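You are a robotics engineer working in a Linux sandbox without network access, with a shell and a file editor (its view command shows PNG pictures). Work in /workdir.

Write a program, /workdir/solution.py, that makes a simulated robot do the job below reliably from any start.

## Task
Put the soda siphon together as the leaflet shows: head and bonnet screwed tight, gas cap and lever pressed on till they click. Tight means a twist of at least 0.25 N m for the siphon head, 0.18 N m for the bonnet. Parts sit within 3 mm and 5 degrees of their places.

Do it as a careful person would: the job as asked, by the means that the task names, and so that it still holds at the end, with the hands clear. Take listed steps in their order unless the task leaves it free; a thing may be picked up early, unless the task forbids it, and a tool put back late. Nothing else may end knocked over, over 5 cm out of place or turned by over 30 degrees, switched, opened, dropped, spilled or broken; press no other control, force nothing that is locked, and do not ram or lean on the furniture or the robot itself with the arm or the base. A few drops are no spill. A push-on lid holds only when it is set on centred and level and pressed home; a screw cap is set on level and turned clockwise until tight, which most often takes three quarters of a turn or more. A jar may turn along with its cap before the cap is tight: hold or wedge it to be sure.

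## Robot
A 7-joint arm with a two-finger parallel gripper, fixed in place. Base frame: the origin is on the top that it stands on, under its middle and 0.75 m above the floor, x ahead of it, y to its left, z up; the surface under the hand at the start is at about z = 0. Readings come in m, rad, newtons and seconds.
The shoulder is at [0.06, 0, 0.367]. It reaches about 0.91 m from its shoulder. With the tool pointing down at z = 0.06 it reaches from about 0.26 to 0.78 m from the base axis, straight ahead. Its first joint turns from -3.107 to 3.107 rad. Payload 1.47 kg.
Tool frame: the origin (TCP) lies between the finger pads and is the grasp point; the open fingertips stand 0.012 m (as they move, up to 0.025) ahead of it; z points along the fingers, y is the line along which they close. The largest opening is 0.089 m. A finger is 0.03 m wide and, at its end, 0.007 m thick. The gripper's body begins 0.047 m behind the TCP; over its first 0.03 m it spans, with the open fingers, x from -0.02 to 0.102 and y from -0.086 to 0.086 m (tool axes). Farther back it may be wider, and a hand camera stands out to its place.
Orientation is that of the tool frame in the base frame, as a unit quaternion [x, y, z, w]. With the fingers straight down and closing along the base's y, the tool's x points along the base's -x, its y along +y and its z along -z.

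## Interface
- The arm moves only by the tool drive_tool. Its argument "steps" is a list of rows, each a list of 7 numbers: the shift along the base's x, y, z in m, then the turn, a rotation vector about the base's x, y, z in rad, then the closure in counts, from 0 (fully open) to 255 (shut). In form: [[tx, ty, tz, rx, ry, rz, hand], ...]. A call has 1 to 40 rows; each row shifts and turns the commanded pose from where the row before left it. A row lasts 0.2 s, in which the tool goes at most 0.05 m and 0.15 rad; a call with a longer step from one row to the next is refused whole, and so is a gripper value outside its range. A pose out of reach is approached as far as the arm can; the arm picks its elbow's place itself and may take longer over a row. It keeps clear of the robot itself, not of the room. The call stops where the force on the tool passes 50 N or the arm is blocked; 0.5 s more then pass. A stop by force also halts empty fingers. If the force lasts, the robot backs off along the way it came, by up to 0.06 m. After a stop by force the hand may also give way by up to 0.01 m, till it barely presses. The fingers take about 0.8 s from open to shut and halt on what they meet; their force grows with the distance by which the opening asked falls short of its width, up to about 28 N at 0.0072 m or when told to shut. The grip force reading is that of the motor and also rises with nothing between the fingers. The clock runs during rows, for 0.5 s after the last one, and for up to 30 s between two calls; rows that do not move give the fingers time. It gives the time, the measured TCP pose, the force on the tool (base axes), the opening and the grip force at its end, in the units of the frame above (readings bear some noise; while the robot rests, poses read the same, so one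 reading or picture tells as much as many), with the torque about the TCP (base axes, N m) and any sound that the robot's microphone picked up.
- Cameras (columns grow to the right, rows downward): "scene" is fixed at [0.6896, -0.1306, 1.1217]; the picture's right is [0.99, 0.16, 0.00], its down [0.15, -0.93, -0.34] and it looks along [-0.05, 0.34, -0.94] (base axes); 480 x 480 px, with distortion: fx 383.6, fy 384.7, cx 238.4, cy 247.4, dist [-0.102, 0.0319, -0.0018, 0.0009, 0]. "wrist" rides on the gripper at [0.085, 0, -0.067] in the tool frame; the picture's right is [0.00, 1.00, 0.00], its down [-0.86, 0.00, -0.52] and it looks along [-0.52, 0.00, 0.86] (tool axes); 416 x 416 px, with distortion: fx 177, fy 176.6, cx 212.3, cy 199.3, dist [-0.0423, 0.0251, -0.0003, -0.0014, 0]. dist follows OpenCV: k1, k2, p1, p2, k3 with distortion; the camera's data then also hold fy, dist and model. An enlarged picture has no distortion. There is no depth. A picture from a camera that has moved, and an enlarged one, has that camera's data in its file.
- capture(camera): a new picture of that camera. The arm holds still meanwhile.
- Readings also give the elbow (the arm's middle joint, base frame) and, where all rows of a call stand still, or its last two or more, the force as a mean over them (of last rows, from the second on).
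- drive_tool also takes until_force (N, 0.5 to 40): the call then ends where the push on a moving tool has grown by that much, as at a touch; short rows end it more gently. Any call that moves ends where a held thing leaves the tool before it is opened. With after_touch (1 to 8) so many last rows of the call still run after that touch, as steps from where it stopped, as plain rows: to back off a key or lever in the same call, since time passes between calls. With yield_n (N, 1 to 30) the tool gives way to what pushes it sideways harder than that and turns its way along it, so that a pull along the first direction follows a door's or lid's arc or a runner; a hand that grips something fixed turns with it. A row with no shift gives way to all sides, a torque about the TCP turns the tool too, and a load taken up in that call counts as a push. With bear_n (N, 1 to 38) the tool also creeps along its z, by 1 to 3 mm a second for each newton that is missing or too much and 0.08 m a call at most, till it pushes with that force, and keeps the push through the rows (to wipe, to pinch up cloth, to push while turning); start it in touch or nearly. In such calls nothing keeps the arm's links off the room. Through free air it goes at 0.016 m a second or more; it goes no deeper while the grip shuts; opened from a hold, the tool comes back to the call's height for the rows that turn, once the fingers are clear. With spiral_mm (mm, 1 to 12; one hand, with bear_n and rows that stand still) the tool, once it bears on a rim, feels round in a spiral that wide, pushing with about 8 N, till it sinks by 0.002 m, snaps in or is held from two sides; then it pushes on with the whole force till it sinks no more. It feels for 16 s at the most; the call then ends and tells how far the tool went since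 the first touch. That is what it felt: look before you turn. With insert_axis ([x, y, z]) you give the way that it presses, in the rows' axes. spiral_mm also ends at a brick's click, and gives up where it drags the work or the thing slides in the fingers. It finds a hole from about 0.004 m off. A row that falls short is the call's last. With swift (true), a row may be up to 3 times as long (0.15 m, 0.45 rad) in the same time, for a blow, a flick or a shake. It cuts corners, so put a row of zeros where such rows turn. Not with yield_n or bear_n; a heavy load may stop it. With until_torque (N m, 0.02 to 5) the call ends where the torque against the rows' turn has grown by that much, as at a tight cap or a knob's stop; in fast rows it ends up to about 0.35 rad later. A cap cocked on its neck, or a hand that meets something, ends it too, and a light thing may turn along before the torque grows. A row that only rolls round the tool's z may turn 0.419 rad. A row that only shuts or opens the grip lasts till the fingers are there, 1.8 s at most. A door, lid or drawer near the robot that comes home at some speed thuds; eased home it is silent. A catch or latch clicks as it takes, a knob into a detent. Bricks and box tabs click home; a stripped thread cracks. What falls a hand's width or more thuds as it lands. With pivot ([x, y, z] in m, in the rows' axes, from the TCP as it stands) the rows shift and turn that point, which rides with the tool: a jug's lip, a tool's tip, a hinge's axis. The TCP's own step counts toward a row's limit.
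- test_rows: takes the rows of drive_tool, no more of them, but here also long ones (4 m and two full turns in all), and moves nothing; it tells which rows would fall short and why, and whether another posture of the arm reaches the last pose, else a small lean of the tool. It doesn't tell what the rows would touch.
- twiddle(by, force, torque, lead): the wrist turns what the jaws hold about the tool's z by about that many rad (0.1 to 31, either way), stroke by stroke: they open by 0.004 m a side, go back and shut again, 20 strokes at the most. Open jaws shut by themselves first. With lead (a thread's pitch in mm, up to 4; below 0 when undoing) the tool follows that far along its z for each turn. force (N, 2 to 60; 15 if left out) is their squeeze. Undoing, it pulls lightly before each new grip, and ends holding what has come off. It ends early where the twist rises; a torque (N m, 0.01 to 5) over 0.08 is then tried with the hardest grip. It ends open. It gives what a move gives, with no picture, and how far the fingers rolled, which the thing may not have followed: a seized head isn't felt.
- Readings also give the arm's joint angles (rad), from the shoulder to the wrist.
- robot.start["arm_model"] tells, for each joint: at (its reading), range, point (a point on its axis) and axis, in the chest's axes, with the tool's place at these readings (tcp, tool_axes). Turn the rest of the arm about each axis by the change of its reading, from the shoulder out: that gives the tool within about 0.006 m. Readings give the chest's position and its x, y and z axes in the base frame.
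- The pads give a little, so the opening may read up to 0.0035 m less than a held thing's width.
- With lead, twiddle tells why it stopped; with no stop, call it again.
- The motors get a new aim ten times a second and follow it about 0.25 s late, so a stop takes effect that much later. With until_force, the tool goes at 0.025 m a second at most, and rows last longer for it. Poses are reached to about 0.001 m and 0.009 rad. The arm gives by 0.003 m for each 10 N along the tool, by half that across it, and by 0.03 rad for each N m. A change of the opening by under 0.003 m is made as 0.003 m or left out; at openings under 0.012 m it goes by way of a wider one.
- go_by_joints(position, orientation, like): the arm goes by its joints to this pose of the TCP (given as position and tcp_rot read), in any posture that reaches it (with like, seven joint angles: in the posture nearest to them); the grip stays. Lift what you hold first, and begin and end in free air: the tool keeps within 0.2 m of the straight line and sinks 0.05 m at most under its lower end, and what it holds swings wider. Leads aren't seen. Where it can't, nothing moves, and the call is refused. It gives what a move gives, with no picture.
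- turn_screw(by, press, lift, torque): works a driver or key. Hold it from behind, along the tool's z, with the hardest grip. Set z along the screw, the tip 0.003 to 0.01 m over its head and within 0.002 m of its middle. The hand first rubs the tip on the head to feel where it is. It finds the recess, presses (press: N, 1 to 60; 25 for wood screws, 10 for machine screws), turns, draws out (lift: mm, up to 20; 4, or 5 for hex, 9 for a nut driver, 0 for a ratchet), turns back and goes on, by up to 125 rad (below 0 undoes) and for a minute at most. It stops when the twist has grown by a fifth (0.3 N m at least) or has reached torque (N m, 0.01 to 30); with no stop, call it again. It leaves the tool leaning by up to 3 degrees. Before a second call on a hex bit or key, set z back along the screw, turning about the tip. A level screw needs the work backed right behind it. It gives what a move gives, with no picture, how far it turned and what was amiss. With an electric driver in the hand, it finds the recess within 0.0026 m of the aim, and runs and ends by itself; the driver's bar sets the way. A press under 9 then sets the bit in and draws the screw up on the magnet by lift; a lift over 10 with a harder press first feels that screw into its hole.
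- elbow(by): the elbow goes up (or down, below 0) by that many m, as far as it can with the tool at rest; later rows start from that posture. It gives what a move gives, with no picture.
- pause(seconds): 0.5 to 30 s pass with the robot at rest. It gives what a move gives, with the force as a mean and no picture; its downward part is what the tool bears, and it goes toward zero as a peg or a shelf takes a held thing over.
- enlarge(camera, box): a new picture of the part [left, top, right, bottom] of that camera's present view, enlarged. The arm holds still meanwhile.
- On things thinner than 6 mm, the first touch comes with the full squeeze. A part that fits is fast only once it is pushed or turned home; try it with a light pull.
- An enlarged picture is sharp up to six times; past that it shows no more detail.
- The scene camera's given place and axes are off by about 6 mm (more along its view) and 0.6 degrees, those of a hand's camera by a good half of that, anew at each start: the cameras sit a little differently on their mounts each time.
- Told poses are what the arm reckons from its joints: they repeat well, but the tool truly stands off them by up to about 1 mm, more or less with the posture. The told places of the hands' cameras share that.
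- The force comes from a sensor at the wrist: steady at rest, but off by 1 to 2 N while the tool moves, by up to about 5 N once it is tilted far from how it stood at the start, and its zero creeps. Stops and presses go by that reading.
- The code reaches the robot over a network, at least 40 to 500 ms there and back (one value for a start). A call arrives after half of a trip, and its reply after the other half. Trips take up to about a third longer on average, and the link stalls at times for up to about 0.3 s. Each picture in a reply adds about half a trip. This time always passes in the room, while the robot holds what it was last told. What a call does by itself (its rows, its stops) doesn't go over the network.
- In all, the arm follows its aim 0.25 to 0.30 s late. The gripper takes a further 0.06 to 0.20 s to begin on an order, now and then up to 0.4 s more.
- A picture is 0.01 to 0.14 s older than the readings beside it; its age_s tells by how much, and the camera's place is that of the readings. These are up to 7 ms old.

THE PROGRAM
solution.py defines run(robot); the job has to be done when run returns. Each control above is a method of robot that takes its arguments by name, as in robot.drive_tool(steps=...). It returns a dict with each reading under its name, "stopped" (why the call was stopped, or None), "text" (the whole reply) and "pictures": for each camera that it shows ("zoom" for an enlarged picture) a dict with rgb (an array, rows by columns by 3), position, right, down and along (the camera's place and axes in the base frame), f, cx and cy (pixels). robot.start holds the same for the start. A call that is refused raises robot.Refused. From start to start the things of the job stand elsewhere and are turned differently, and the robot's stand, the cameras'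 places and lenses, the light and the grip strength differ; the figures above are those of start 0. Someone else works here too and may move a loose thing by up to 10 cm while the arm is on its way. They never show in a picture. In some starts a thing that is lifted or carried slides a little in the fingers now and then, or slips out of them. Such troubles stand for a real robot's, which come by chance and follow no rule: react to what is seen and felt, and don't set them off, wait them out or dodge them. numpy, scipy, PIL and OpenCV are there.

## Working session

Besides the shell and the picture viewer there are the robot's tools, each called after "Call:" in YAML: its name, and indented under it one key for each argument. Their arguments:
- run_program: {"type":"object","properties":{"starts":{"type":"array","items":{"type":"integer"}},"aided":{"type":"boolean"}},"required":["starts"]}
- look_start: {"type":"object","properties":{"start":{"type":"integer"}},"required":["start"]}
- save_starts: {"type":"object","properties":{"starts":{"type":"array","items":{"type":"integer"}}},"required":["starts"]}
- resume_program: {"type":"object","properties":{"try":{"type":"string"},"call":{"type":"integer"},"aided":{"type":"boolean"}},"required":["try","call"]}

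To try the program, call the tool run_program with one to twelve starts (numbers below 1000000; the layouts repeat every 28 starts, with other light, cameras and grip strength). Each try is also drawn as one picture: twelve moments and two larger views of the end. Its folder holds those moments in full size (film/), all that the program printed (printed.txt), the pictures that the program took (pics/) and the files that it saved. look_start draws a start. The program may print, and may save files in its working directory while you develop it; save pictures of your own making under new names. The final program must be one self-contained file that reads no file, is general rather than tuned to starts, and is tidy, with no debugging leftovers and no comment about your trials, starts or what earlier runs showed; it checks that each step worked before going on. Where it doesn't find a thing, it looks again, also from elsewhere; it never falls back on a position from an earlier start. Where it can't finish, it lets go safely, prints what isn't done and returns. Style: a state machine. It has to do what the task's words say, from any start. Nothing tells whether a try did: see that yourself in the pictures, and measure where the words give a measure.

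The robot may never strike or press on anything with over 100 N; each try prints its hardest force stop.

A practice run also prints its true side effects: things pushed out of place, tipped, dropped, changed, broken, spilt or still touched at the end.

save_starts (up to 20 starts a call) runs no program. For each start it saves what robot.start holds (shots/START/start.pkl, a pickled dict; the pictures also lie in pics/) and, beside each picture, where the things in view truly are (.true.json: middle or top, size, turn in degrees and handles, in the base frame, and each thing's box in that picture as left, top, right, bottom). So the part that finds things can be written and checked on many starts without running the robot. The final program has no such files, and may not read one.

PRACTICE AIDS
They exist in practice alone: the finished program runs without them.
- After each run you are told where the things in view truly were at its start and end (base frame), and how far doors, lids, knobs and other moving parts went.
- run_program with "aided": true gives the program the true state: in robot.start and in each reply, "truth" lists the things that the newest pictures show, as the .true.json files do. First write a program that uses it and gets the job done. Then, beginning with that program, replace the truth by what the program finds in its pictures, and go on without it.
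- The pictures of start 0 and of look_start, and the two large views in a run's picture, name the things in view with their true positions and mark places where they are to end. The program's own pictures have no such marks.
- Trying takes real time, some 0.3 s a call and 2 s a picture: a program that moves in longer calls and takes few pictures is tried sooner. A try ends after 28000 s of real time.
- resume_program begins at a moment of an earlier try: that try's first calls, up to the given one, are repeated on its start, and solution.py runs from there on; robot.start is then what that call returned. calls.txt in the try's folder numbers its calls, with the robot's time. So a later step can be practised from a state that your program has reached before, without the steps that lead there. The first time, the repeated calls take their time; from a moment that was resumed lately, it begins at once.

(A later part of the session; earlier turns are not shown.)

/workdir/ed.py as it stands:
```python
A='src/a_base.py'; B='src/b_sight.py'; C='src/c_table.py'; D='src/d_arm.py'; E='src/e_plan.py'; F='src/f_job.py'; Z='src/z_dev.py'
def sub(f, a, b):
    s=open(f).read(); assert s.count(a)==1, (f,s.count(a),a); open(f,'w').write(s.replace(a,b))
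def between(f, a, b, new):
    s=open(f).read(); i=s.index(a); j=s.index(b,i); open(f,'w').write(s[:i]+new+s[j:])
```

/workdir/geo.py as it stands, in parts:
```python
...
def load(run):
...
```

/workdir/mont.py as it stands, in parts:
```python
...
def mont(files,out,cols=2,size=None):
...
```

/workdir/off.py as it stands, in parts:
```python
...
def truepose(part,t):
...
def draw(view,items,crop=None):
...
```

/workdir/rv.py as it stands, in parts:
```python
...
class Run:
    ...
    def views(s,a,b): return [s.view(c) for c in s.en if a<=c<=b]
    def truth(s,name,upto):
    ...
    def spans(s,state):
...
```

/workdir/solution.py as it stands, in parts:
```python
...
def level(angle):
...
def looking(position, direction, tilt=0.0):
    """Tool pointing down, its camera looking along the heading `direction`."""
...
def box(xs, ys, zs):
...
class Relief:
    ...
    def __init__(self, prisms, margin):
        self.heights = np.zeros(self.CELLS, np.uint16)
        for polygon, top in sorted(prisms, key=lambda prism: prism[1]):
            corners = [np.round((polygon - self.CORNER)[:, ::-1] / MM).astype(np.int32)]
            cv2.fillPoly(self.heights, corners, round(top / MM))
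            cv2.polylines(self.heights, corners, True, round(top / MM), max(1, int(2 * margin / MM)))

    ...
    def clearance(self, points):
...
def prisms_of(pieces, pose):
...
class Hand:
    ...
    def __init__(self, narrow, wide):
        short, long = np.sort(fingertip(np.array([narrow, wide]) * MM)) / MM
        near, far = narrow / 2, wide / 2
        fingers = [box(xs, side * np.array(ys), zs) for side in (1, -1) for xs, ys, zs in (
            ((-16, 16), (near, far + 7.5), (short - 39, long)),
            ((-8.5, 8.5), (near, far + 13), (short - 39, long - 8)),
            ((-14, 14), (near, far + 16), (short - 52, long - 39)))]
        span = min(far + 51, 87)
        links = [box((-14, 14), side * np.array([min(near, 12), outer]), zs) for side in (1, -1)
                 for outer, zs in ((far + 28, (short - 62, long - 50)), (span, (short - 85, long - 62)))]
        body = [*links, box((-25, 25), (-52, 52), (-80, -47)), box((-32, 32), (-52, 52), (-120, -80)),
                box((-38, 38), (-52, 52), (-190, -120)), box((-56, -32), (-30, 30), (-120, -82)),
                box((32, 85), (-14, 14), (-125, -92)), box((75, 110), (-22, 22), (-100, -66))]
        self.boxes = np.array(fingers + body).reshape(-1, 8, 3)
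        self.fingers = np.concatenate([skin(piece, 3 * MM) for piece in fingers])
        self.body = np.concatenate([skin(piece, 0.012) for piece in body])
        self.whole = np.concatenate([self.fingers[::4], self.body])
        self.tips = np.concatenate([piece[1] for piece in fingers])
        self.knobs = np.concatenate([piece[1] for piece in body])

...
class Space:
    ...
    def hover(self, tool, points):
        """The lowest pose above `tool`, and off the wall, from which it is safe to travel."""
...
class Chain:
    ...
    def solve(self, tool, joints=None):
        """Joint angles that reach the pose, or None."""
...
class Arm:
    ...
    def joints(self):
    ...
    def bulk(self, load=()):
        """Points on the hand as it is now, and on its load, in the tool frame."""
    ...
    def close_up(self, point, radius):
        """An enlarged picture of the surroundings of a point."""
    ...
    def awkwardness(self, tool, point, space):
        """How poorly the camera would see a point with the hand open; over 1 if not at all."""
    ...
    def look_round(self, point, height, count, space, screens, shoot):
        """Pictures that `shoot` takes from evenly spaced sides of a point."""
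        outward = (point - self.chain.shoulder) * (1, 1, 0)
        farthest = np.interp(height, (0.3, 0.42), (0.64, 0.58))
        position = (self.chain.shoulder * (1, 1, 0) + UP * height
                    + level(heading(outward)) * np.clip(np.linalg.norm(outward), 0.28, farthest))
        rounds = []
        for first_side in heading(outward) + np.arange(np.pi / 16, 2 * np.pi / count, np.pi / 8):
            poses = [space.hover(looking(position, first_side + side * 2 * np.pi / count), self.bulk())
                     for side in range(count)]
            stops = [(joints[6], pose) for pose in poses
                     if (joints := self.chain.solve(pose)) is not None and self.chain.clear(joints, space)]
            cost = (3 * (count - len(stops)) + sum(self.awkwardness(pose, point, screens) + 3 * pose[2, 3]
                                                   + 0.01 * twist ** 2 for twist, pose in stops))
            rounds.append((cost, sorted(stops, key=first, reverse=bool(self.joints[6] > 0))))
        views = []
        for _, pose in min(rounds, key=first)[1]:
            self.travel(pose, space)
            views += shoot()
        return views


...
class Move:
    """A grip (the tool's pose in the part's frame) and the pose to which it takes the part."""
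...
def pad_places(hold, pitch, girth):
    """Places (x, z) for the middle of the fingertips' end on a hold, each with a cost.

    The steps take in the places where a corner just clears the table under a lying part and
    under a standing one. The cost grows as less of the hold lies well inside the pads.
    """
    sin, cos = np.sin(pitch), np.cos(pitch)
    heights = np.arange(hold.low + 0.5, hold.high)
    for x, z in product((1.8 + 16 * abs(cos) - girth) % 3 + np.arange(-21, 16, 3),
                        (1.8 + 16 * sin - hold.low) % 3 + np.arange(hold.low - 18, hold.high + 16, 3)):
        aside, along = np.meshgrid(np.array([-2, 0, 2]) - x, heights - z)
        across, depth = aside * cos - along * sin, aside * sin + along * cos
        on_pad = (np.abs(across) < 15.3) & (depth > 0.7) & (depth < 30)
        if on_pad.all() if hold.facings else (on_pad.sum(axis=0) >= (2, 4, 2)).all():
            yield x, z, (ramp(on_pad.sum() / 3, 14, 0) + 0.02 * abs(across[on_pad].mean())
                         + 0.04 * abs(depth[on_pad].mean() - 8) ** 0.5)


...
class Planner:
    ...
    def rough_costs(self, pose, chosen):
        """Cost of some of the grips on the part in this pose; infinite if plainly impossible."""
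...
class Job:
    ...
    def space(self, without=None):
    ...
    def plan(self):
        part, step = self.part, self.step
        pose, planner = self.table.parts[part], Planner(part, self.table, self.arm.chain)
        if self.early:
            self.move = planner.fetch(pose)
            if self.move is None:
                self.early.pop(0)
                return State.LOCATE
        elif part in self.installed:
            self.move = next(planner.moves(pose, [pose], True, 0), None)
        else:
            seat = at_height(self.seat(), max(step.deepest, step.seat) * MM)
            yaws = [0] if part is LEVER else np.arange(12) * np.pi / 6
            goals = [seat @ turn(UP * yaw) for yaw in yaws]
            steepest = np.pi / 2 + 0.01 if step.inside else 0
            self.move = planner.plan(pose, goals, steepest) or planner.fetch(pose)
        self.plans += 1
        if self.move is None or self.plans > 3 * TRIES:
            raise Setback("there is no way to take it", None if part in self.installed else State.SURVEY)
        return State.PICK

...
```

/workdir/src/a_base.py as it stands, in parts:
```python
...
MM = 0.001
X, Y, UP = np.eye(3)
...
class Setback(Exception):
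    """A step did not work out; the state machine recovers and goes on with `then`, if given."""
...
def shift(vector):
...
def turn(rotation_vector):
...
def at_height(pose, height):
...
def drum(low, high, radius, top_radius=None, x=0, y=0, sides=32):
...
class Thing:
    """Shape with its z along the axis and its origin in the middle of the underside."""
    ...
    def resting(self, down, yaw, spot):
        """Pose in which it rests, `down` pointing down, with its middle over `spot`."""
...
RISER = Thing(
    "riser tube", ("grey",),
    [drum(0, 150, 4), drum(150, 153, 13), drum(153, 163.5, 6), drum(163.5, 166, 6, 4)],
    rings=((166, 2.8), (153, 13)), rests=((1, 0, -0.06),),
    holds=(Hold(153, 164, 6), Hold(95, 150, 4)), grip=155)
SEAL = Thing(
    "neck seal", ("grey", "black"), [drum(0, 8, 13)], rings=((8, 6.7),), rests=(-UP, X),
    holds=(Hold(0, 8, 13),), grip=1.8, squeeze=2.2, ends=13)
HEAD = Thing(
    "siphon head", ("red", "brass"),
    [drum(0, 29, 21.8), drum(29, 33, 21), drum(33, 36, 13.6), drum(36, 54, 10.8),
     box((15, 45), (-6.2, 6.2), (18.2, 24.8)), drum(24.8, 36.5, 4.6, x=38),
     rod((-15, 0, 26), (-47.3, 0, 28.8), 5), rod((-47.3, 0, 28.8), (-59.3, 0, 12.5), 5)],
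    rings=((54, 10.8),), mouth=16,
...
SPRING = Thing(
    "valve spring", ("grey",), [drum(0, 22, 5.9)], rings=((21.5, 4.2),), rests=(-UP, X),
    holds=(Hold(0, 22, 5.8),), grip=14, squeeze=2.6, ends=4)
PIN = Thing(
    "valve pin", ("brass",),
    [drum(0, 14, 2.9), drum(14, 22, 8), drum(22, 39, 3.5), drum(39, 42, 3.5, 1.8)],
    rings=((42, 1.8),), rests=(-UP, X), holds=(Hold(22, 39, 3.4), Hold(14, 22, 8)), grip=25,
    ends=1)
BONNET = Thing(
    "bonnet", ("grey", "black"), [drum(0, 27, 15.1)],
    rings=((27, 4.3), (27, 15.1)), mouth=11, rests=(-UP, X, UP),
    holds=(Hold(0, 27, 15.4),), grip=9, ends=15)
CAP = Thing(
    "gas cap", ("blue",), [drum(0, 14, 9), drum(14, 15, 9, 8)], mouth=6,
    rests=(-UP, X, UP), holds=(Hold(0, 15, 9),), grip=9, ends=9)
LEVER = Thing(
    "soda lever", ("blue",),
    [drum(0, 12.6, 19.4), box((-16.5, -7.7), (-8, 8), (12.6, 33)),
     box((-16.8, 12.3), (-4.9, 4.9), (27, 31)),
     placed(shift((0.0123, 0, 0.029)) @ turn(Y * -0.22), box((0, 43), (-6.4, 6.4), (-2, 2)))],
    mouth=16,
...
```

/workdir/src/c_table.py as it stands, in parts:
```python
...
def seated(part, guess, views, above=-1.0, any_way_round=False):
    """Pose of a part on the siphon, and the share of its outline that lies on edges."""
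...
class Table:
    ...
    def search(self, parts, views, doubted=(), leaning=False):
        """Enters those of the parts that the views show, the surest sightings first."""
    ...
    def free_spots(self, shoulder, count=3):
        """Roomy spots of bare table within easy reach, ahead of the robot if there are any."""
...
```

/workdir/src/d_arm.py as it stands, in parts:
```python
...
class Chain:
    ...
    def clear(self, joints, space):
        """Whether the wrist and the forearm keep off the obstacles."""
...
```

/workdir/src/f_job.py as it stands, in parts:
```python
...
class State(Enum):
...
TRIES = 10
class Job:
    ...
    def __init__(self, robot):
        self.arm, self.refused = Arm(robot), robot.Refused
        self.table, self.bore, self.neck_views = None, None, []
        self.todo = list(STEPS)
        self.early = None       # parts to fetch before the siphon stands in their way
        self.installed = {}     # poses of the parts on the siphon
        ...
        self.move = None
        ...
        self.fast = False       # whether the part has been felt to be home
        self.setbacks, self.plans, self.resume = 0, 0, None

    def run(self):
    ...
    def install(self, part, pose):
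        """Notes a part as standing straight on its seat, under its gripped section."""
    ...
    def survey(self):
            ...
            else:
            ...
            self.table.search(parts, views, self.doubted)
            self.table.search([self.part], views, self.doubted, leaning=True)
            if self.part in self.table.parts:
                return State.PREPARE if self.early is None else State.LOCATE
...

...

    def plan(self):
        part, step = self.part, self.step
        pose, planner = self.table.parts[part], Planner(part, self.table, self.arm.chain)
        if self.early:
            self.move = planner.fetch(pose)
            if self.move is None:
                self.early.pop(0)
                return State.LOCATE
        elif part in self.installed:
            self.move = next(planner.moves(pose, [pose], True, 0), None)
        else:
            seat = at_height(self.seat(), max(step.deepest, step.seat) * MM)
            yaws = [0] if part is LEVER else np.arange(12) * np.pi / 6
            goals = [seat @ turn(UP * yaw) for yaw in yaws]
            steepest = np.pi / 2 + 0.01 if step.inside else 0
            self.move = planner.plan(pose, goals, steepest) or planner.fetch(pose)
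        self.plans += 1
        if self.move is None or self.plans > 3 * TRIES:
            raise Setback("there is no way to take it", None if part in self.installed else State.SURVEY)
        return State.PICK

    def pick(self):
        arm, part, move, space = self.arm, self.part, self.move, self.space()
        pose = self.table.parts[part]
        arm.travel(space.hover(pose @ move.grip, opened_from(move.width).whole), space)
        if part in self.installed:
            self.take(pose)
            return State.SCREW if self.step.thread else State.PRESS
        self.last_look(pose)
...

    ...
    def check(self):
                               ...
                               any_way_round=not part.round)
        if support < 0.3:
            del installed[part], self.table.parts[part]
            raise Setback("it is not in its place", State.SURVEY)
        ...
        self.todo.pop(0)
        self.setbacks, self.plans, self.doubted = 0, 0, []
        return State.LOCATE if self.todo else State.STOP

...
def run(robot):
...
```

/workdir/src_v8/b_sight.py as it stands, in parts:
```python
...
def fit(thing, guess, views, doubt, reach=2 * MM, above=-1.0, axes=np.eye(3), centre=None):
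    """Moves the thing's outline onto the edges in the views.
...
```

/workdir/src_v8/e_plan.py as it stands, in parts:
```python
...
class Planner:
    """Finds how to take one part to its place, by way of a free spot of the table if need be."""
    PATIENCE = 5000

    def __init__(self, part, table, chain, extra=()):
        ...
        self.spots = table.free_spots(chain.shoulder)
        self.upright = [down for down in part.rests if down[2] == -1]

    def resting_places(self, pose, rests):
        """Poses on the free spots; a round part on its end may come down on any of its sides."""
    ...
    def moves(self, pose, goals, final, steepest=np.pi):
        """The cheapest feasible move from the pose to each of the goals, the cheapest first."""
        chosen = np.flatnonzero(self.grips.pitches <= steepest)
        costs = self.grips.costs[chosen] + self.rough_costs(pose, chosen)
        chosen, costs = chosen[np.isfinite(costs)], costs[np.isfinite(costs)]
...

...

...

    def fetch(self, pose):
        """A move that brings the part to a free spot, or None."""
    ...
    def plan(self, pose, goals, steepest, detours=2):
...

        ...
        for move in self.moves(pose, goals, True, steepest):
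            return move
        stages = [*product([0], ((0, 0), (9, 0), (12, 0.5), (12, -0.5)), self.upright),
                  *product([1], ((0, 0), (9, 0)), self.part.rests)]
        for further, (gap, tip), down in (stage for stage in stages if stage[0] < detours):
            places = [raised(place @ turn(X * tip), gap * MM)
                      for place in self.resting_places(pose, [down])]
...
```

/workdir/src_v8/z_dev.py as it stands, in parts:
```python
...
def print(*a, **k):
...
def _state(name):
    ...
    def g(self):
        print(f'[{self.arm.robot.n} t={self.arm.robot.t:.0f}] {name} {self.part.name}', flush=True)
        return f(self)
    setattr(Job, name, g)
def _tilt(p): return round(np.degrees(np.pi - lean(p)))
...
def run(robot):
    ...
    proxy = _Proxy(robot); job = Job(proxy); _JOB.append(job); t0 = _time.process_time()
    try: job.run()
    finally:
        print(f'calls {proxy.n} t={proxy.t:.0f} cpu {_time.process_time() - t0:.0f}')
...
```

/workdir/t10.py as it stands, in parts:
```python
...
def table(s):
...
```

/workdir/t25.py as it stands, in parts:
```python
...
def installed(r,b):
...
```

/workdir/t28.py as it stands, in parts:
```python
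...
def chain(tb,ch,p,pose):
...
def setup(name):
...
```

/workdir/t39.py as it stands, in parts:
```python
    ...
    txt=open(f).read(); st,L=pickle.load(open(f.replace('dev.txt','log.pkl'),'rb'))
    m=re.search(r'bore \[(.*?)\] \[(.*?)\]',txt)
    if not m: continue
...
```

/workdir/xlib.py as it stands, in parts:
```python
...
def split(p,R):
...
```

View /workdir/m.png

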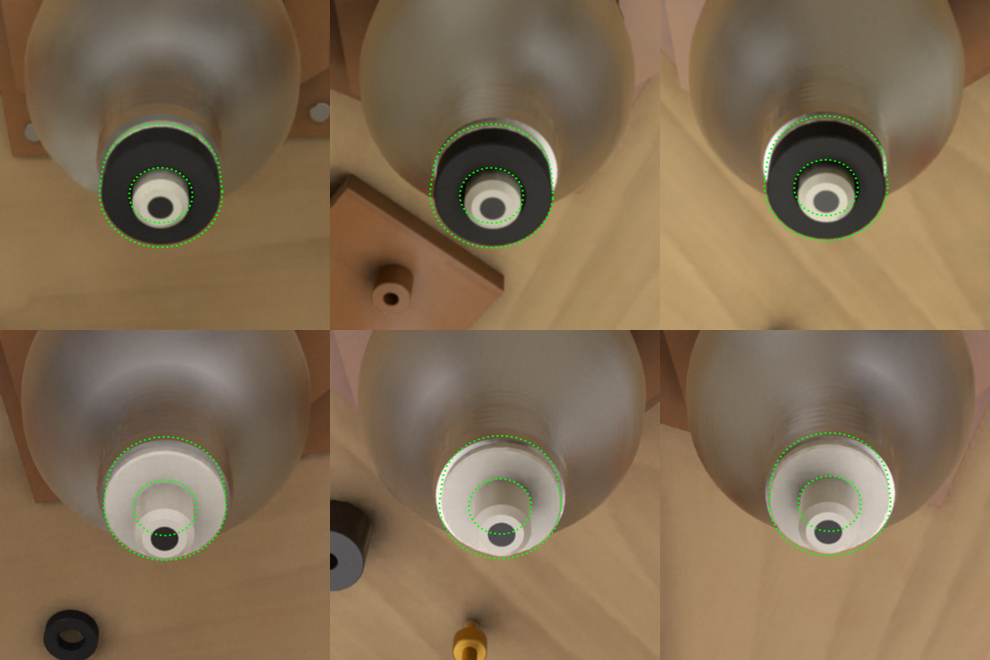

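```bash
cd /workdir; python3 - <<'E'
import pickle,glob,collections
S=collections.defaultdict(lambda: collections.defaultdict(set))
for d in sorted(glob.glob('runs/03[13]_start*')+glob.glob('runs/029_start*')):
    try: s,L=pickle.load(open(d+'/log.pkl','rb'))
    except Exception: continue
    seen=set()
    for n,k,r in L:
        if isinstance(r,tuple): continue
        for t in r.get('truth') or []:
            if t['name'] not in seen and t['tilt']==0: seen.add(t['name']); S[t['name']][tuple(t['size'])].add(d[5:].replace('_start','.'))
for k,v in S.items(): print(k,{a:(len(b) if len(b)>3 else b) for a,b in v.items()})
E
grep -h "neck seal sup\|located\|pre-grasp" runs/030_start24/dev.txt | head -20 | cut -c1-100; cat > t49.py <<'E'
from rv import *
r=Run('033_start52'); vs=r.views(239,247)
t=r.truth('neck seal',246); print(t)
p,s=fit(SEAL,truepose(SEAL,t),vs,(.003,.003,.001,.01,.01,.01)); print(s)
mont([draw(v,[(SEAL,p)]) for v in vs],'m.png',4,330)
for R in (12,12.25,12.5,12.75,13):
    S=Thing('s',(),[drum(0,8,R)],rings=((8,6.7),)); print(R,fit(S,truepose(SEAL,t),vs,(.003,.003,.001,.01,.01,.01))[1],seated(S,shift((.4996,.245,.174)),r.views(271,277))[1])
E
python3 t49.py
```

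```text
riser tube {(0.026, 0.026, 0.166): 29}
neck seal {(0.026, 0.026, 0.008): 29}
valve spring {(0.012, 0.012, 0.022): 27}
valve pin {(0.016, 0.016, 0.042): 29}
bonnet {(0.031, 0.031, 0.027): 29}
gas cap {(0.018, 0.018, 0.015): 29}
soda lever {(0.039, 0.075, 0.041): 29}
peg board {(0.17, 0.09, 0.168): 29}
siphon bottle {(0.084, 0.097, 0.166): 29}
leaflet {(0.42, 0.193, 0.265): 29}
gas cartridge box {(0.095, 0.042, 0.072): 28}
siphon head {(0.044, 0.11, 0.054): 27}
    located sup 0.77  
    pre-grasp sup 0.99 moved [-0.5  1.4 -0. ] 
    located sup 1.57  
    pre-grasp sup 0.92 moved [ 0.1  0.7 -0.2] 
    located sup 0.91 moved [-1.4 -0.7  0.7] 
    pre-grasp sup 0.82 moved [-0.3 -0.4  0.1] 
    located sup 0.89  
    pre-grasp sup 0.88 moved [ 0.1  0.1 -0.2] 
    check neck seal sup 0.84 moved [ 0.1 -0.5  0.5] yaw 0.1 
    located sup 0.91  
    pre-grasp sup 0.85 moved [-0.1  0.1 -0.1] 
    located sup 0.68  
    pre-grasp sup 0.80 moved [ 0.2 -0.8  0.1] 
    located sup 0.65  
    pre-grasp sup 0.70 moved [ 0.3 -0.1 -0. ] 
    located sup 0.75  
    pre-grasp sup 0.87 moved [ 0.1  0.3 -0. ] 
    located sup 0.87  
    pre-grasp sup 0.98 moved [-0.1  0.8 -0. ] 
    located sup 0.86  
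{'name': 'neck seal', 'centre': [0.329, 0.121, 0.004], 'size': [0.026, 0.026, 0.008], 'yaw': 147.0, 'tilt': 0, 'foot_top_z': [0.0, 0.008]}
0.6212879
12 0.71014494 0.7584867
12.25 0.8709677 0.85714287
12.5 0.893617 0.85833335
12.75 0.89824563 0.6373346
13 0.6212879 0.33333334
```

View /workdir/m.png

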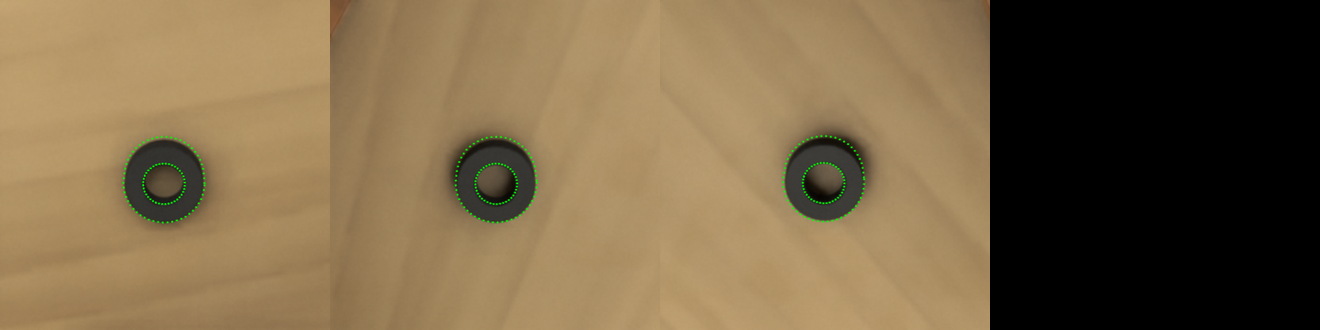

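```bash
cd /workdir; cat > t50.py <<'E'
from rv import *
np.set_printoptions(precision=2)
Rs=(12.4,12.6,12.8,13); out=[]
for d in sorted(glob.glob('runs/03[013]_start*')):
    if not os.path.exists(d+'/log.pkl'): continue
    r=Run(d[5:]); sp=[x for x in r.spans('check') if x[2] is SEAL]
    if not sp: continue
    a,b,_=sp[-1]; vs=r.views(a,b); bore=np.array(re.findall(r'bore \[(.*?)\]',r.txt)[-1].split(),float)/1000
    out.append([seated(Thing('s',(),[drum(0,8,R)],rings=((8,6.7),)),at_height(shift(bore),.174),vs)[1] for R in Rs])
out=np.array(out); print(np.sort(out,axis=0)[:5],np.median(out,axis=0))
E
timeout 500 python3 t50.py
```

```text
[[0.42 0.49 0.54 0.33]
 [0.44 0.54 0.73 0.65]
 [0.44 0.59 0.79 0.72]
 [0.44 0.62 0.82 0.74]
 [0.47 0.67 0.83 0.74]] [0.64 0.81 0.85 0.85]
```

```bash
cd /workdir; cat > t51.py <<'E'
from t28 import *
import t28,off
n=[0]; _m=Planner.moves
def mv(s,*a,**k): n[0]+=1; return _m(s,*a,**k)
Planner.moves=mv
_p=Planner.plan; mx=[]
def pl(s,pose,goals,st,detours=None):
    if detours is not None: return _p(s,pose,goals,st,detours)
    n[0]=0; t=time.time(); m=_p(s,pose,goals,st); mx.append((n[0],round(time.time()-t),m is not None)); return m
Planner.plan=pl
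r,tb,ch=setup(sys.argv[1]); spot=tb.free_spots(ch.shoulder)[0]
for p,d in ((SEAL,X),(CAP,X),(PIN,X),(SPRING,X),(RISER,RISER.rests[0]),*[(LEVER,d) for d in LEVER.rests[1:]],(CAP,UP),(BONNET,UP),*[(HEAD,d) for d in HEAD.rests[1:]]):
    mx.clear(); print(chain(tb,ch,p,p.resting(d,1.0,spot)),mx,flush=True)
E
timeout 550 python3 t51.py 031_start31
```

```text
seal 30>60 w26S^ 0>0 w26 2s [(4, 1, True), (1, 0, True)]
 cap 30>60 w18S^ 0>0 w18 1s [(4, 1, True), (1, 0, True)]
 pin 45>45 w7 1s [(1, 0, True)]
ring 0>90 w12 1s [(1, 0, True)]
tube 12>75 w12 1s [(1, 0, True)]
ever 3>3 w39L 60>33 w39T 0>0 w16 5s [(13, 3, True), (6, 1, True), (1, 0, True)]
ever 3>3 w39L 60>33 w39T 0>0 w16 6s [(13, 4, True), (5, 2, True), (1, 0, True)]
ever 30>32 w39L 60>33 w39T 0>0 w16 7s [(23, 6, True), (6, 1, True), (1, 0, True)]
ever 53>45 w13S 0>0 w16 1s [(3, 0, True), (1, 0, True)]
 cap 60>30 w18L^ 30>60 w18S^ 0>0 w18 18s [(114, 17, True), (4, 1, True), (1, 0, True)]
nnet 60>30 w31L 30>60 w31S 0>0 w31 4s [(10, 3, True), (3, 1, True), (1, 0, True)]
head 30>60 w22S 0>0 w44 2s [(3, 1, True), (1, 0, True)]
head 60>30 w22S 0>0 w44 1s [(3, 1, True), (1, 0, True)]
head 30>61 w44L 30>60 w22S 0>0 w44 7s [(10, 6, True), (3, 1, True), (1, 0, True)]
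head 35>11 w44L 11>61 w22T 0>0 w44 11s [(13, 8, True), (6, 3, True), (1, 0, True)]
head 35>11 w44L 30>60 w22S 0>0 w44 9s [(11, 7, True), (3, 1, True), (1, 0, True)]
```

```bash
cd /workdir; cat > e17.py <<'E'
from ed import *
sub(A,'''"neck seal", ("grey", "black"), [drum(0, 8, 13)]''','''"neck seal", ("grey", "black"), [drum(0, 8, 12.8)]''')
sub(E,"""    PATIENCE = 5000
""","""    PATIENCE = 5000     # grips tried in one search
    SEARCHES = 200      # searches for one plan
""")
sub(E,"""        self.upright = [down for down in part.rests if down[2] == -1]
""","""        self.upright = [down for down in part.rests if down[2] == -1]
        self.searches = 0
""")
sub(E,"""        chosen = np.flatnonzero(self.grips.pitches <= steepest)
""","""        self.searches += 1
        chosen = np.flatnonzero(self.grips.pitches <= steepest)
""")
sub(E,"""                    return move
        return None
""","""                    return move
                if self.searches > self.SEARCHES:
                    return None
        return None
""")
between(F,"    def plan(self):","    def pick(self):",'''    def plan(self):
        """Chooses a grip and where to take the part with it."""
        part, step = self.part, self.step
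        if self.effort > 3 * TRIES:
            raise Setback("moving it about leads nowhere")
        if part is LEVER and BONNET in self.installed:
            self.install(PIN, self.installed.get(LEVER, self.seat()))   # the bonnet centres it
        pose, planner = self.table.parts[part], Planner(part, self.table, self.arm.chain)
        if self.early:
            self.move = planner.fetch(pose)
            if self.move is None:
                self.early.pop(0)
                return State.LOCATE
        elif part in self.installed:
            self.move = next(planner.moves(pose, [pose], True, 0), None)
        else:
            seat = at_height(self.seat(), max(step.deepest, step.seat) * MM)
            goals = [seat @ turn(UP * side * np.pi / 6) for side in range(1 if part is LEVER else 12)]
            self.move = planner.plan(pose, goals, np.pi / 2 + 0.01 if step.inside else 0)
            if self.move is None and (aside := planner.fetch(pose)):
                self.move, self.effort = aside, self.effort + 5
        if self.move is None:
            raise Setback("there is no way to take it",
                          State.CHECK if part in self.installed else State.SURVEY)
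        self.effort += 1
        return State.PICK

''')
sub(F,"self.setbacks, self.plans, self.resume = 0, 0, None","self.setbacks, self.effort, self.resume = 0, 0, None")
sub(F,"self.setbacks, self.plans, self.doubted = 0, 0, []","self.setbacks, self.effort, self.doubted = 0, 0, []")
sub(F,"""            self.table.search([self.part], views, self.doubted, leaning=True)
""","""            if self.setbacks % 2:
                self.table.search([self.part], views, self.doubted, leaning=True)
""")
sub(F,"""        if support < 0.3:
            del installed""","""        if support < 0.3 and (step.finish is State.LET_GO or not self.fast):
            del installed""")
E
python3 e17.py; grep -n "self.plans" src/*.py; sed -n '/def recover/,$p' src/f_job.py
```

```text
    def recover(self):
        """Puts back what the hand holds, gets clear, and begins the step anew or gives up."""
        arm, part = self.arm, self.part
        loose = self.table is not None and part in self.table.parts and part not in self.installed
        if loose and self.held is not None and not self.holding():
            self.resume = State.SURVEY
            if self.move.final and flat_distance(self.carried[:3, 3], self.seat()[:3, 3]) < 0.01:
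                self.install(part, self.carried)
                self.fast, self.resume = self.step.finish is State.LET_GO, State.CHECK
        elif loose and self.held is not None:
            if self.setbacks < TRIES + 2:
                if not self.move.final:
                    arm.chain.barred.append(self.move.goal @ self.move.grip)
                self.move.goal = self.table.parts[part]
                self.doubted.append((part, self.move.goal))
                return State.SET_DOWN
            arm.glide(at_height(arm.pose, 0), 0.005, until_force=3)
        elif loose:
            self.doubted.append((part, self.table.parts[part]))
        if arm.asked < WIDEST:
            self.release()
        if self.setbacks >= TRIES:
            return State.STOP
        if self.resume:
            return self.resume
        if self.early is None:
            return State.FIND_BOTTLE
        return State.CHECK if part in self.installed else State.LOCATE


def run(robot):
    Job(robot).run()
```

```bash
cd /workdir; awk 'length>100 {print FILENAME":"FNR": "$0}' src/[a-y]_*.py; cat build.sh
```

```text
src/b_sight.py:117:     inner, outer = (cv2.dilate(mask, np.ones((2 * width + 1,) * 2, np.uint8)) for width in (gap, gap + 3))
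src/c_table.py:78:             cv2.polylines(self.heights, corners, True, round(top / MM), max(1, int(2 * margin / MM)))
src/c_table.py:157:         for strength, colours in ((self.wooden, ["table"]), (self.ruddy, ["table", "brown", "red"])):
src/c_table.py:182:         parts = [prism for part, pose in self.parts.items() for prism in prisms_of(part.pieces, pose)]
src/d_arm.py:32:                  for outer, zs in ((far + 28, (short - 62, long - 50)), (span, (short - 85, long - 62)))]
src/d_arm.py:33:         body = [*links, box((-25, 25), (-52, 52), (-80, -47)), box((-32, 32), (-52, 52), (-120, -80)),
src/d_arm.py:82:         stretch = [shift(self.wall[:3, 0] * off) @ tool for off in (*np.arange(0, short, 0.02), short)]
src/d_arm.py:213:         if "out of reach" in self.state["text"] and np.linalg.norm((goal - self.pose)[:3, 3]) > 5 * MM:
src/d_arm.py:360:             poses = [space.hover(looking(position, first_side + side * 2 * np.pi / count), self.bulk())
src/d_arm.py:363:                      if (joints := self.chain.solve(pose)) is not None and self.chain.clear(joints, space)]
src/d_arm.py:364:             cost = (3 * (count - len(stops)) + sum(self.awkwardness(pose, point, screens) + 3 * pose[2, 3]
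src/e_plan.py:26:                         (1.8 + 16 * sin - hold.low) % 3 + np.arange(hold.low - 18, hold.high + 16, 3)):
src/e_plan.py:58:             for x, z, flip in product(range(-13, 14), np.arange(2 - part.girth, part.ends - 2), flips):
src/e_plan.py:92:             return np.concatenate([self.rough_costs(pose, half) for half in np.array_split(chosen, 2)])
src/e_plan.py:102:             clear = (self.space.tight.clearance(tips) > 1.2 * MM) & (self.space.body.clearance(knobs) > 6 * MM)
src/e_plan.py:148:                     yield Move(self.grips.poses[index], self.grips.widths[index], goals[where], final)
src/f_job.py:124:         return self.arm.look_round(point, height, count, self.space(), self.space(without=self.part),
src/f_job.py:161:         stations += [self.bore + 0.25 * level(self.setbacks + side * np.pi / 2) for side in range(4)]
src/f_job.py:226:             goals = [seat @ turn(UP * side * np.pi / 6) for side in range(1 if part is LEVER else 12)]
#!/bin/bash
# ./build.sh [dev [chaos]]
cd /workdir; if [ "$1" = dev ]; then cat src/[a-z]_*.py > solution.py; echo "_CHAOS = ${2:-0}" >> solution.py; else cat src/[a-y]_*.py > solution.py; fi
python3 -m py_compile solution.py && wc -l solution.py
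```

```bash
cd /workdir; cat > e18.py <<'E'
from ed import *
sub(B,"""    inner, outer = (cv2.dilate(mask, np.ones((2 * width + 1,) * 2, np.uint8)) for width in (gap, gap + 3))
""","""    inner, outer = (cv2.dilate(mask, np.ones((2 * width + 1,) * 2, np.uint8))
                    for width in (gap, gap + 3))
""")
sub(C,"""        self.heights = np.zeros(self.CELLS, np.uint16)
""","""        self.heights, pen = np.zeros(self.CELLS, np.uint16), max(1, int(2 * margin / MM))
""")
sub(C,"round(top / MM), max(1, int(2 * margin / MM)))","round(top / MM), pen)")
sub(C,"""        for strength, colours in ((self.wooden, ["table"]), (self.ruddy, ["table", "brown", "red"])):
""","""        for strength, colours in ((self.wooden, ["table"]),
                                  (self.ruddy, ["table", "brown", "red"])):
""")
sub(C,"""        parts = [prism for part, pose in self.parts.items() for prism in prisms_of(part.pieces, pose)]
""","""        parts = [prism for part, pose in self.parts.items()
                 for prism in prisms_of(part.pieces, pose)]
""")
between(D,"        span = min(far + 51, 87)","        self.boxes =","""        links = [box((-14, 14), side * np.array([min(near, 12), outer]), zs) for side in (1, -1)
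                 for outer, zs in ((far + 28, (short - 62, long - 50)),
                                   (min(far + 51, 87), (short - 85, long - 62)))]
        body = [*links,
                box((-25, 25), (-52, 52), (-80, -47)), box((-32, 32), (-52, 52), (-120, -80)),
                box((-38, 38), (-52, 52), (-190, -120)), box((-56, -32), (-30, 30), (-120, -82)),
                box((32, 85), (-14, 14), (-125, -92)), box((75, 110), (-22, 22), (-100, -66))]
""")
sub(D,"""        stretch = [shift(self.wall[:3, 0] * off) @ tool for off in (*np.arange(0, short, 0.02), short)]
""","""        stretch = [shift(self.wall[:3, 0] * off) @ tool
                   for off in (*np.arange(0, short, 0.02), short)]
""")
sub(D,"""        if "out of reach" in self.state["text"] and np.linalg.norm((goal - self.pose)[:3, 3]) > 5 * MM:
""","""        left = np.linalg.norm((goal - self.pose)[:3, 3])
        if "out of reach" in self.state["text"] and left > 5 * MM:
""")
between(D,"            poses = [space.hover(looking(position, first_side","            rounds.append(","""            sides = first_side + np.arange(count) * 2 * np.pi / count
            poses = [space.hover(looking(position, side), self.bulk()) for side in sides]
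            stops = [(joints[6], pose) for pose in poses
                     if (joints := self.chain.solve(pose)) is not None
                     and self.chain.clear(joints, space)]
            cost = 3 * (count - len(stops)) + sum(
                self.awkwardness(pose, point, screens) + 3 * pose[2, 3] + 0.01 * twist ** 2
                for twist, pose in stops)
""")
between(E,"    for x, z in product((1.8","        aside, along =","""    xs = (1.8 + 16 * abs(cos) - girth) % 3 + np.arange(-21, 16, 3)
    zs = (1.8 + 16 * sin - hold.low) % 3 + np.arange(hold.low - 18, hold.high + 16, 3)
    for x, z in product(xs, zs):
""")
sub(E,"""            for x, z, flip in product(range(-13, 14), np.arange(2 - part.girth, part.ends - 2), flips):
""","""            zs = np.arange(2 - part.girth, part.ends - 2)
            for x, z, flip in product(range(-13, 14), zs, flips):
""")
sub(E,"""            return np.concatenate([self.rough_costs(pose, half) for half in np.array_split(chosen, 2)])
""","""            halves = np.array_split(chosen, 2)
            return np.concatenate([self.rough_costs(pose, half) for half in halves])
""")
sub(E,"""            clear = (self.space.tight.clearance(tips) > 1.2 * MM) & (self.space.body.clearance(knobs) > 6 * MM)
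""","""            clear = ((self.space.tight.clearance(tips) > 1.2 * MM)
                     & (self.space.body.clearance(knobs) > 6 * MM))
""")
sub(E,"""                    yield Move(self.grips.poses[index], self.grips.widths[index], goals[where], final)
""","""                    yield Move(self.grips.poses[index], self.grips.widths[index],
                               goals[where], final)
""")
sub(F,"""        return self.arm.look_round(point, height, count, self.space(), self.space(without=self.part),
                                   lambda: [self.arm.close_up(point, radius)])
""","""        screens = self.space(without=self.part)
        return self.arm.look_round(point, height, count, self.space(), screens,
                                   lambda: [self.arm.close_up(point, radius)])
""")
sub(F,"""        stations += [self.bore + 0.25 * level(self.setbacks + side * np.pi / 2) for side in range(4)]
""","""        stations += [self.bore + 0.25 * level(self.setbacks + side * np.pi / 2)
                     for side in range(4)]
""")
sub(F,"""            goals = [seat @ turn(UP * side * np.pi / 6) for side in range(1 if part is LEVER else 12)]
""","""            yaws = [0] if part is LEVER else np.arange(12) * np.pi / 6
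            goals = [seat @ turn(UP * yaw) for yaw in yaws]
""")
E
python3 e18.py; awk 'length>100 {print FILENAME":"FNR": "$0}' src/[a-y]_*.py; ./build.sh; python3 -m pyflakes solution.py 2>&1 | head; ./build.sh dev; timeout 300 python3 t42.py 031_start43 138 | head -2; timeout 200 python3 t46.py | grep head
```

```text
1864 solution.py
python3.13: No module named pyflakes
1989 solution.py
[0.56 0.2  0.  ] [ 0.74 -0.28  0.04] [ 0.41  0.45 -0.79] [ 0.68 -0.68 -0.26] [ 0.18 -0.18  0.97]
[ 0.74 -0.28  0.07] [-0.57  1.28  0.04  0.88  0.74  1.    0.11]
head 60>30 w44L 30>60 w22S 0>0 w44 6s
head 35>11 w44L 45>45 w22S 0>0 w44 6s
head 35>11 w44L 24>51 w22T 0>0 w44 6s
```

```bash
cd /workdir; python3 - <<'E'
from ed import *
sub(Z,"""    try: job.run()
""","""    try:
        import signal
        def _late(*a): raise RuntimeError('watchdog')
        signal.signal(signal.SIGALRM, _late); signal.alarm(6000)
    except Exception as e: print('no watchdog', e)
    try: job.run()
""")
sub(Z,"""        return f(self)
    setattr(Job""","""        if _time.process_time() > 1500: raise RuntimeError('cpu watchdog')
        return f(self)
    setattr(Job""")
E
./build.sh dev
```

```text
1995 solution.py
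```

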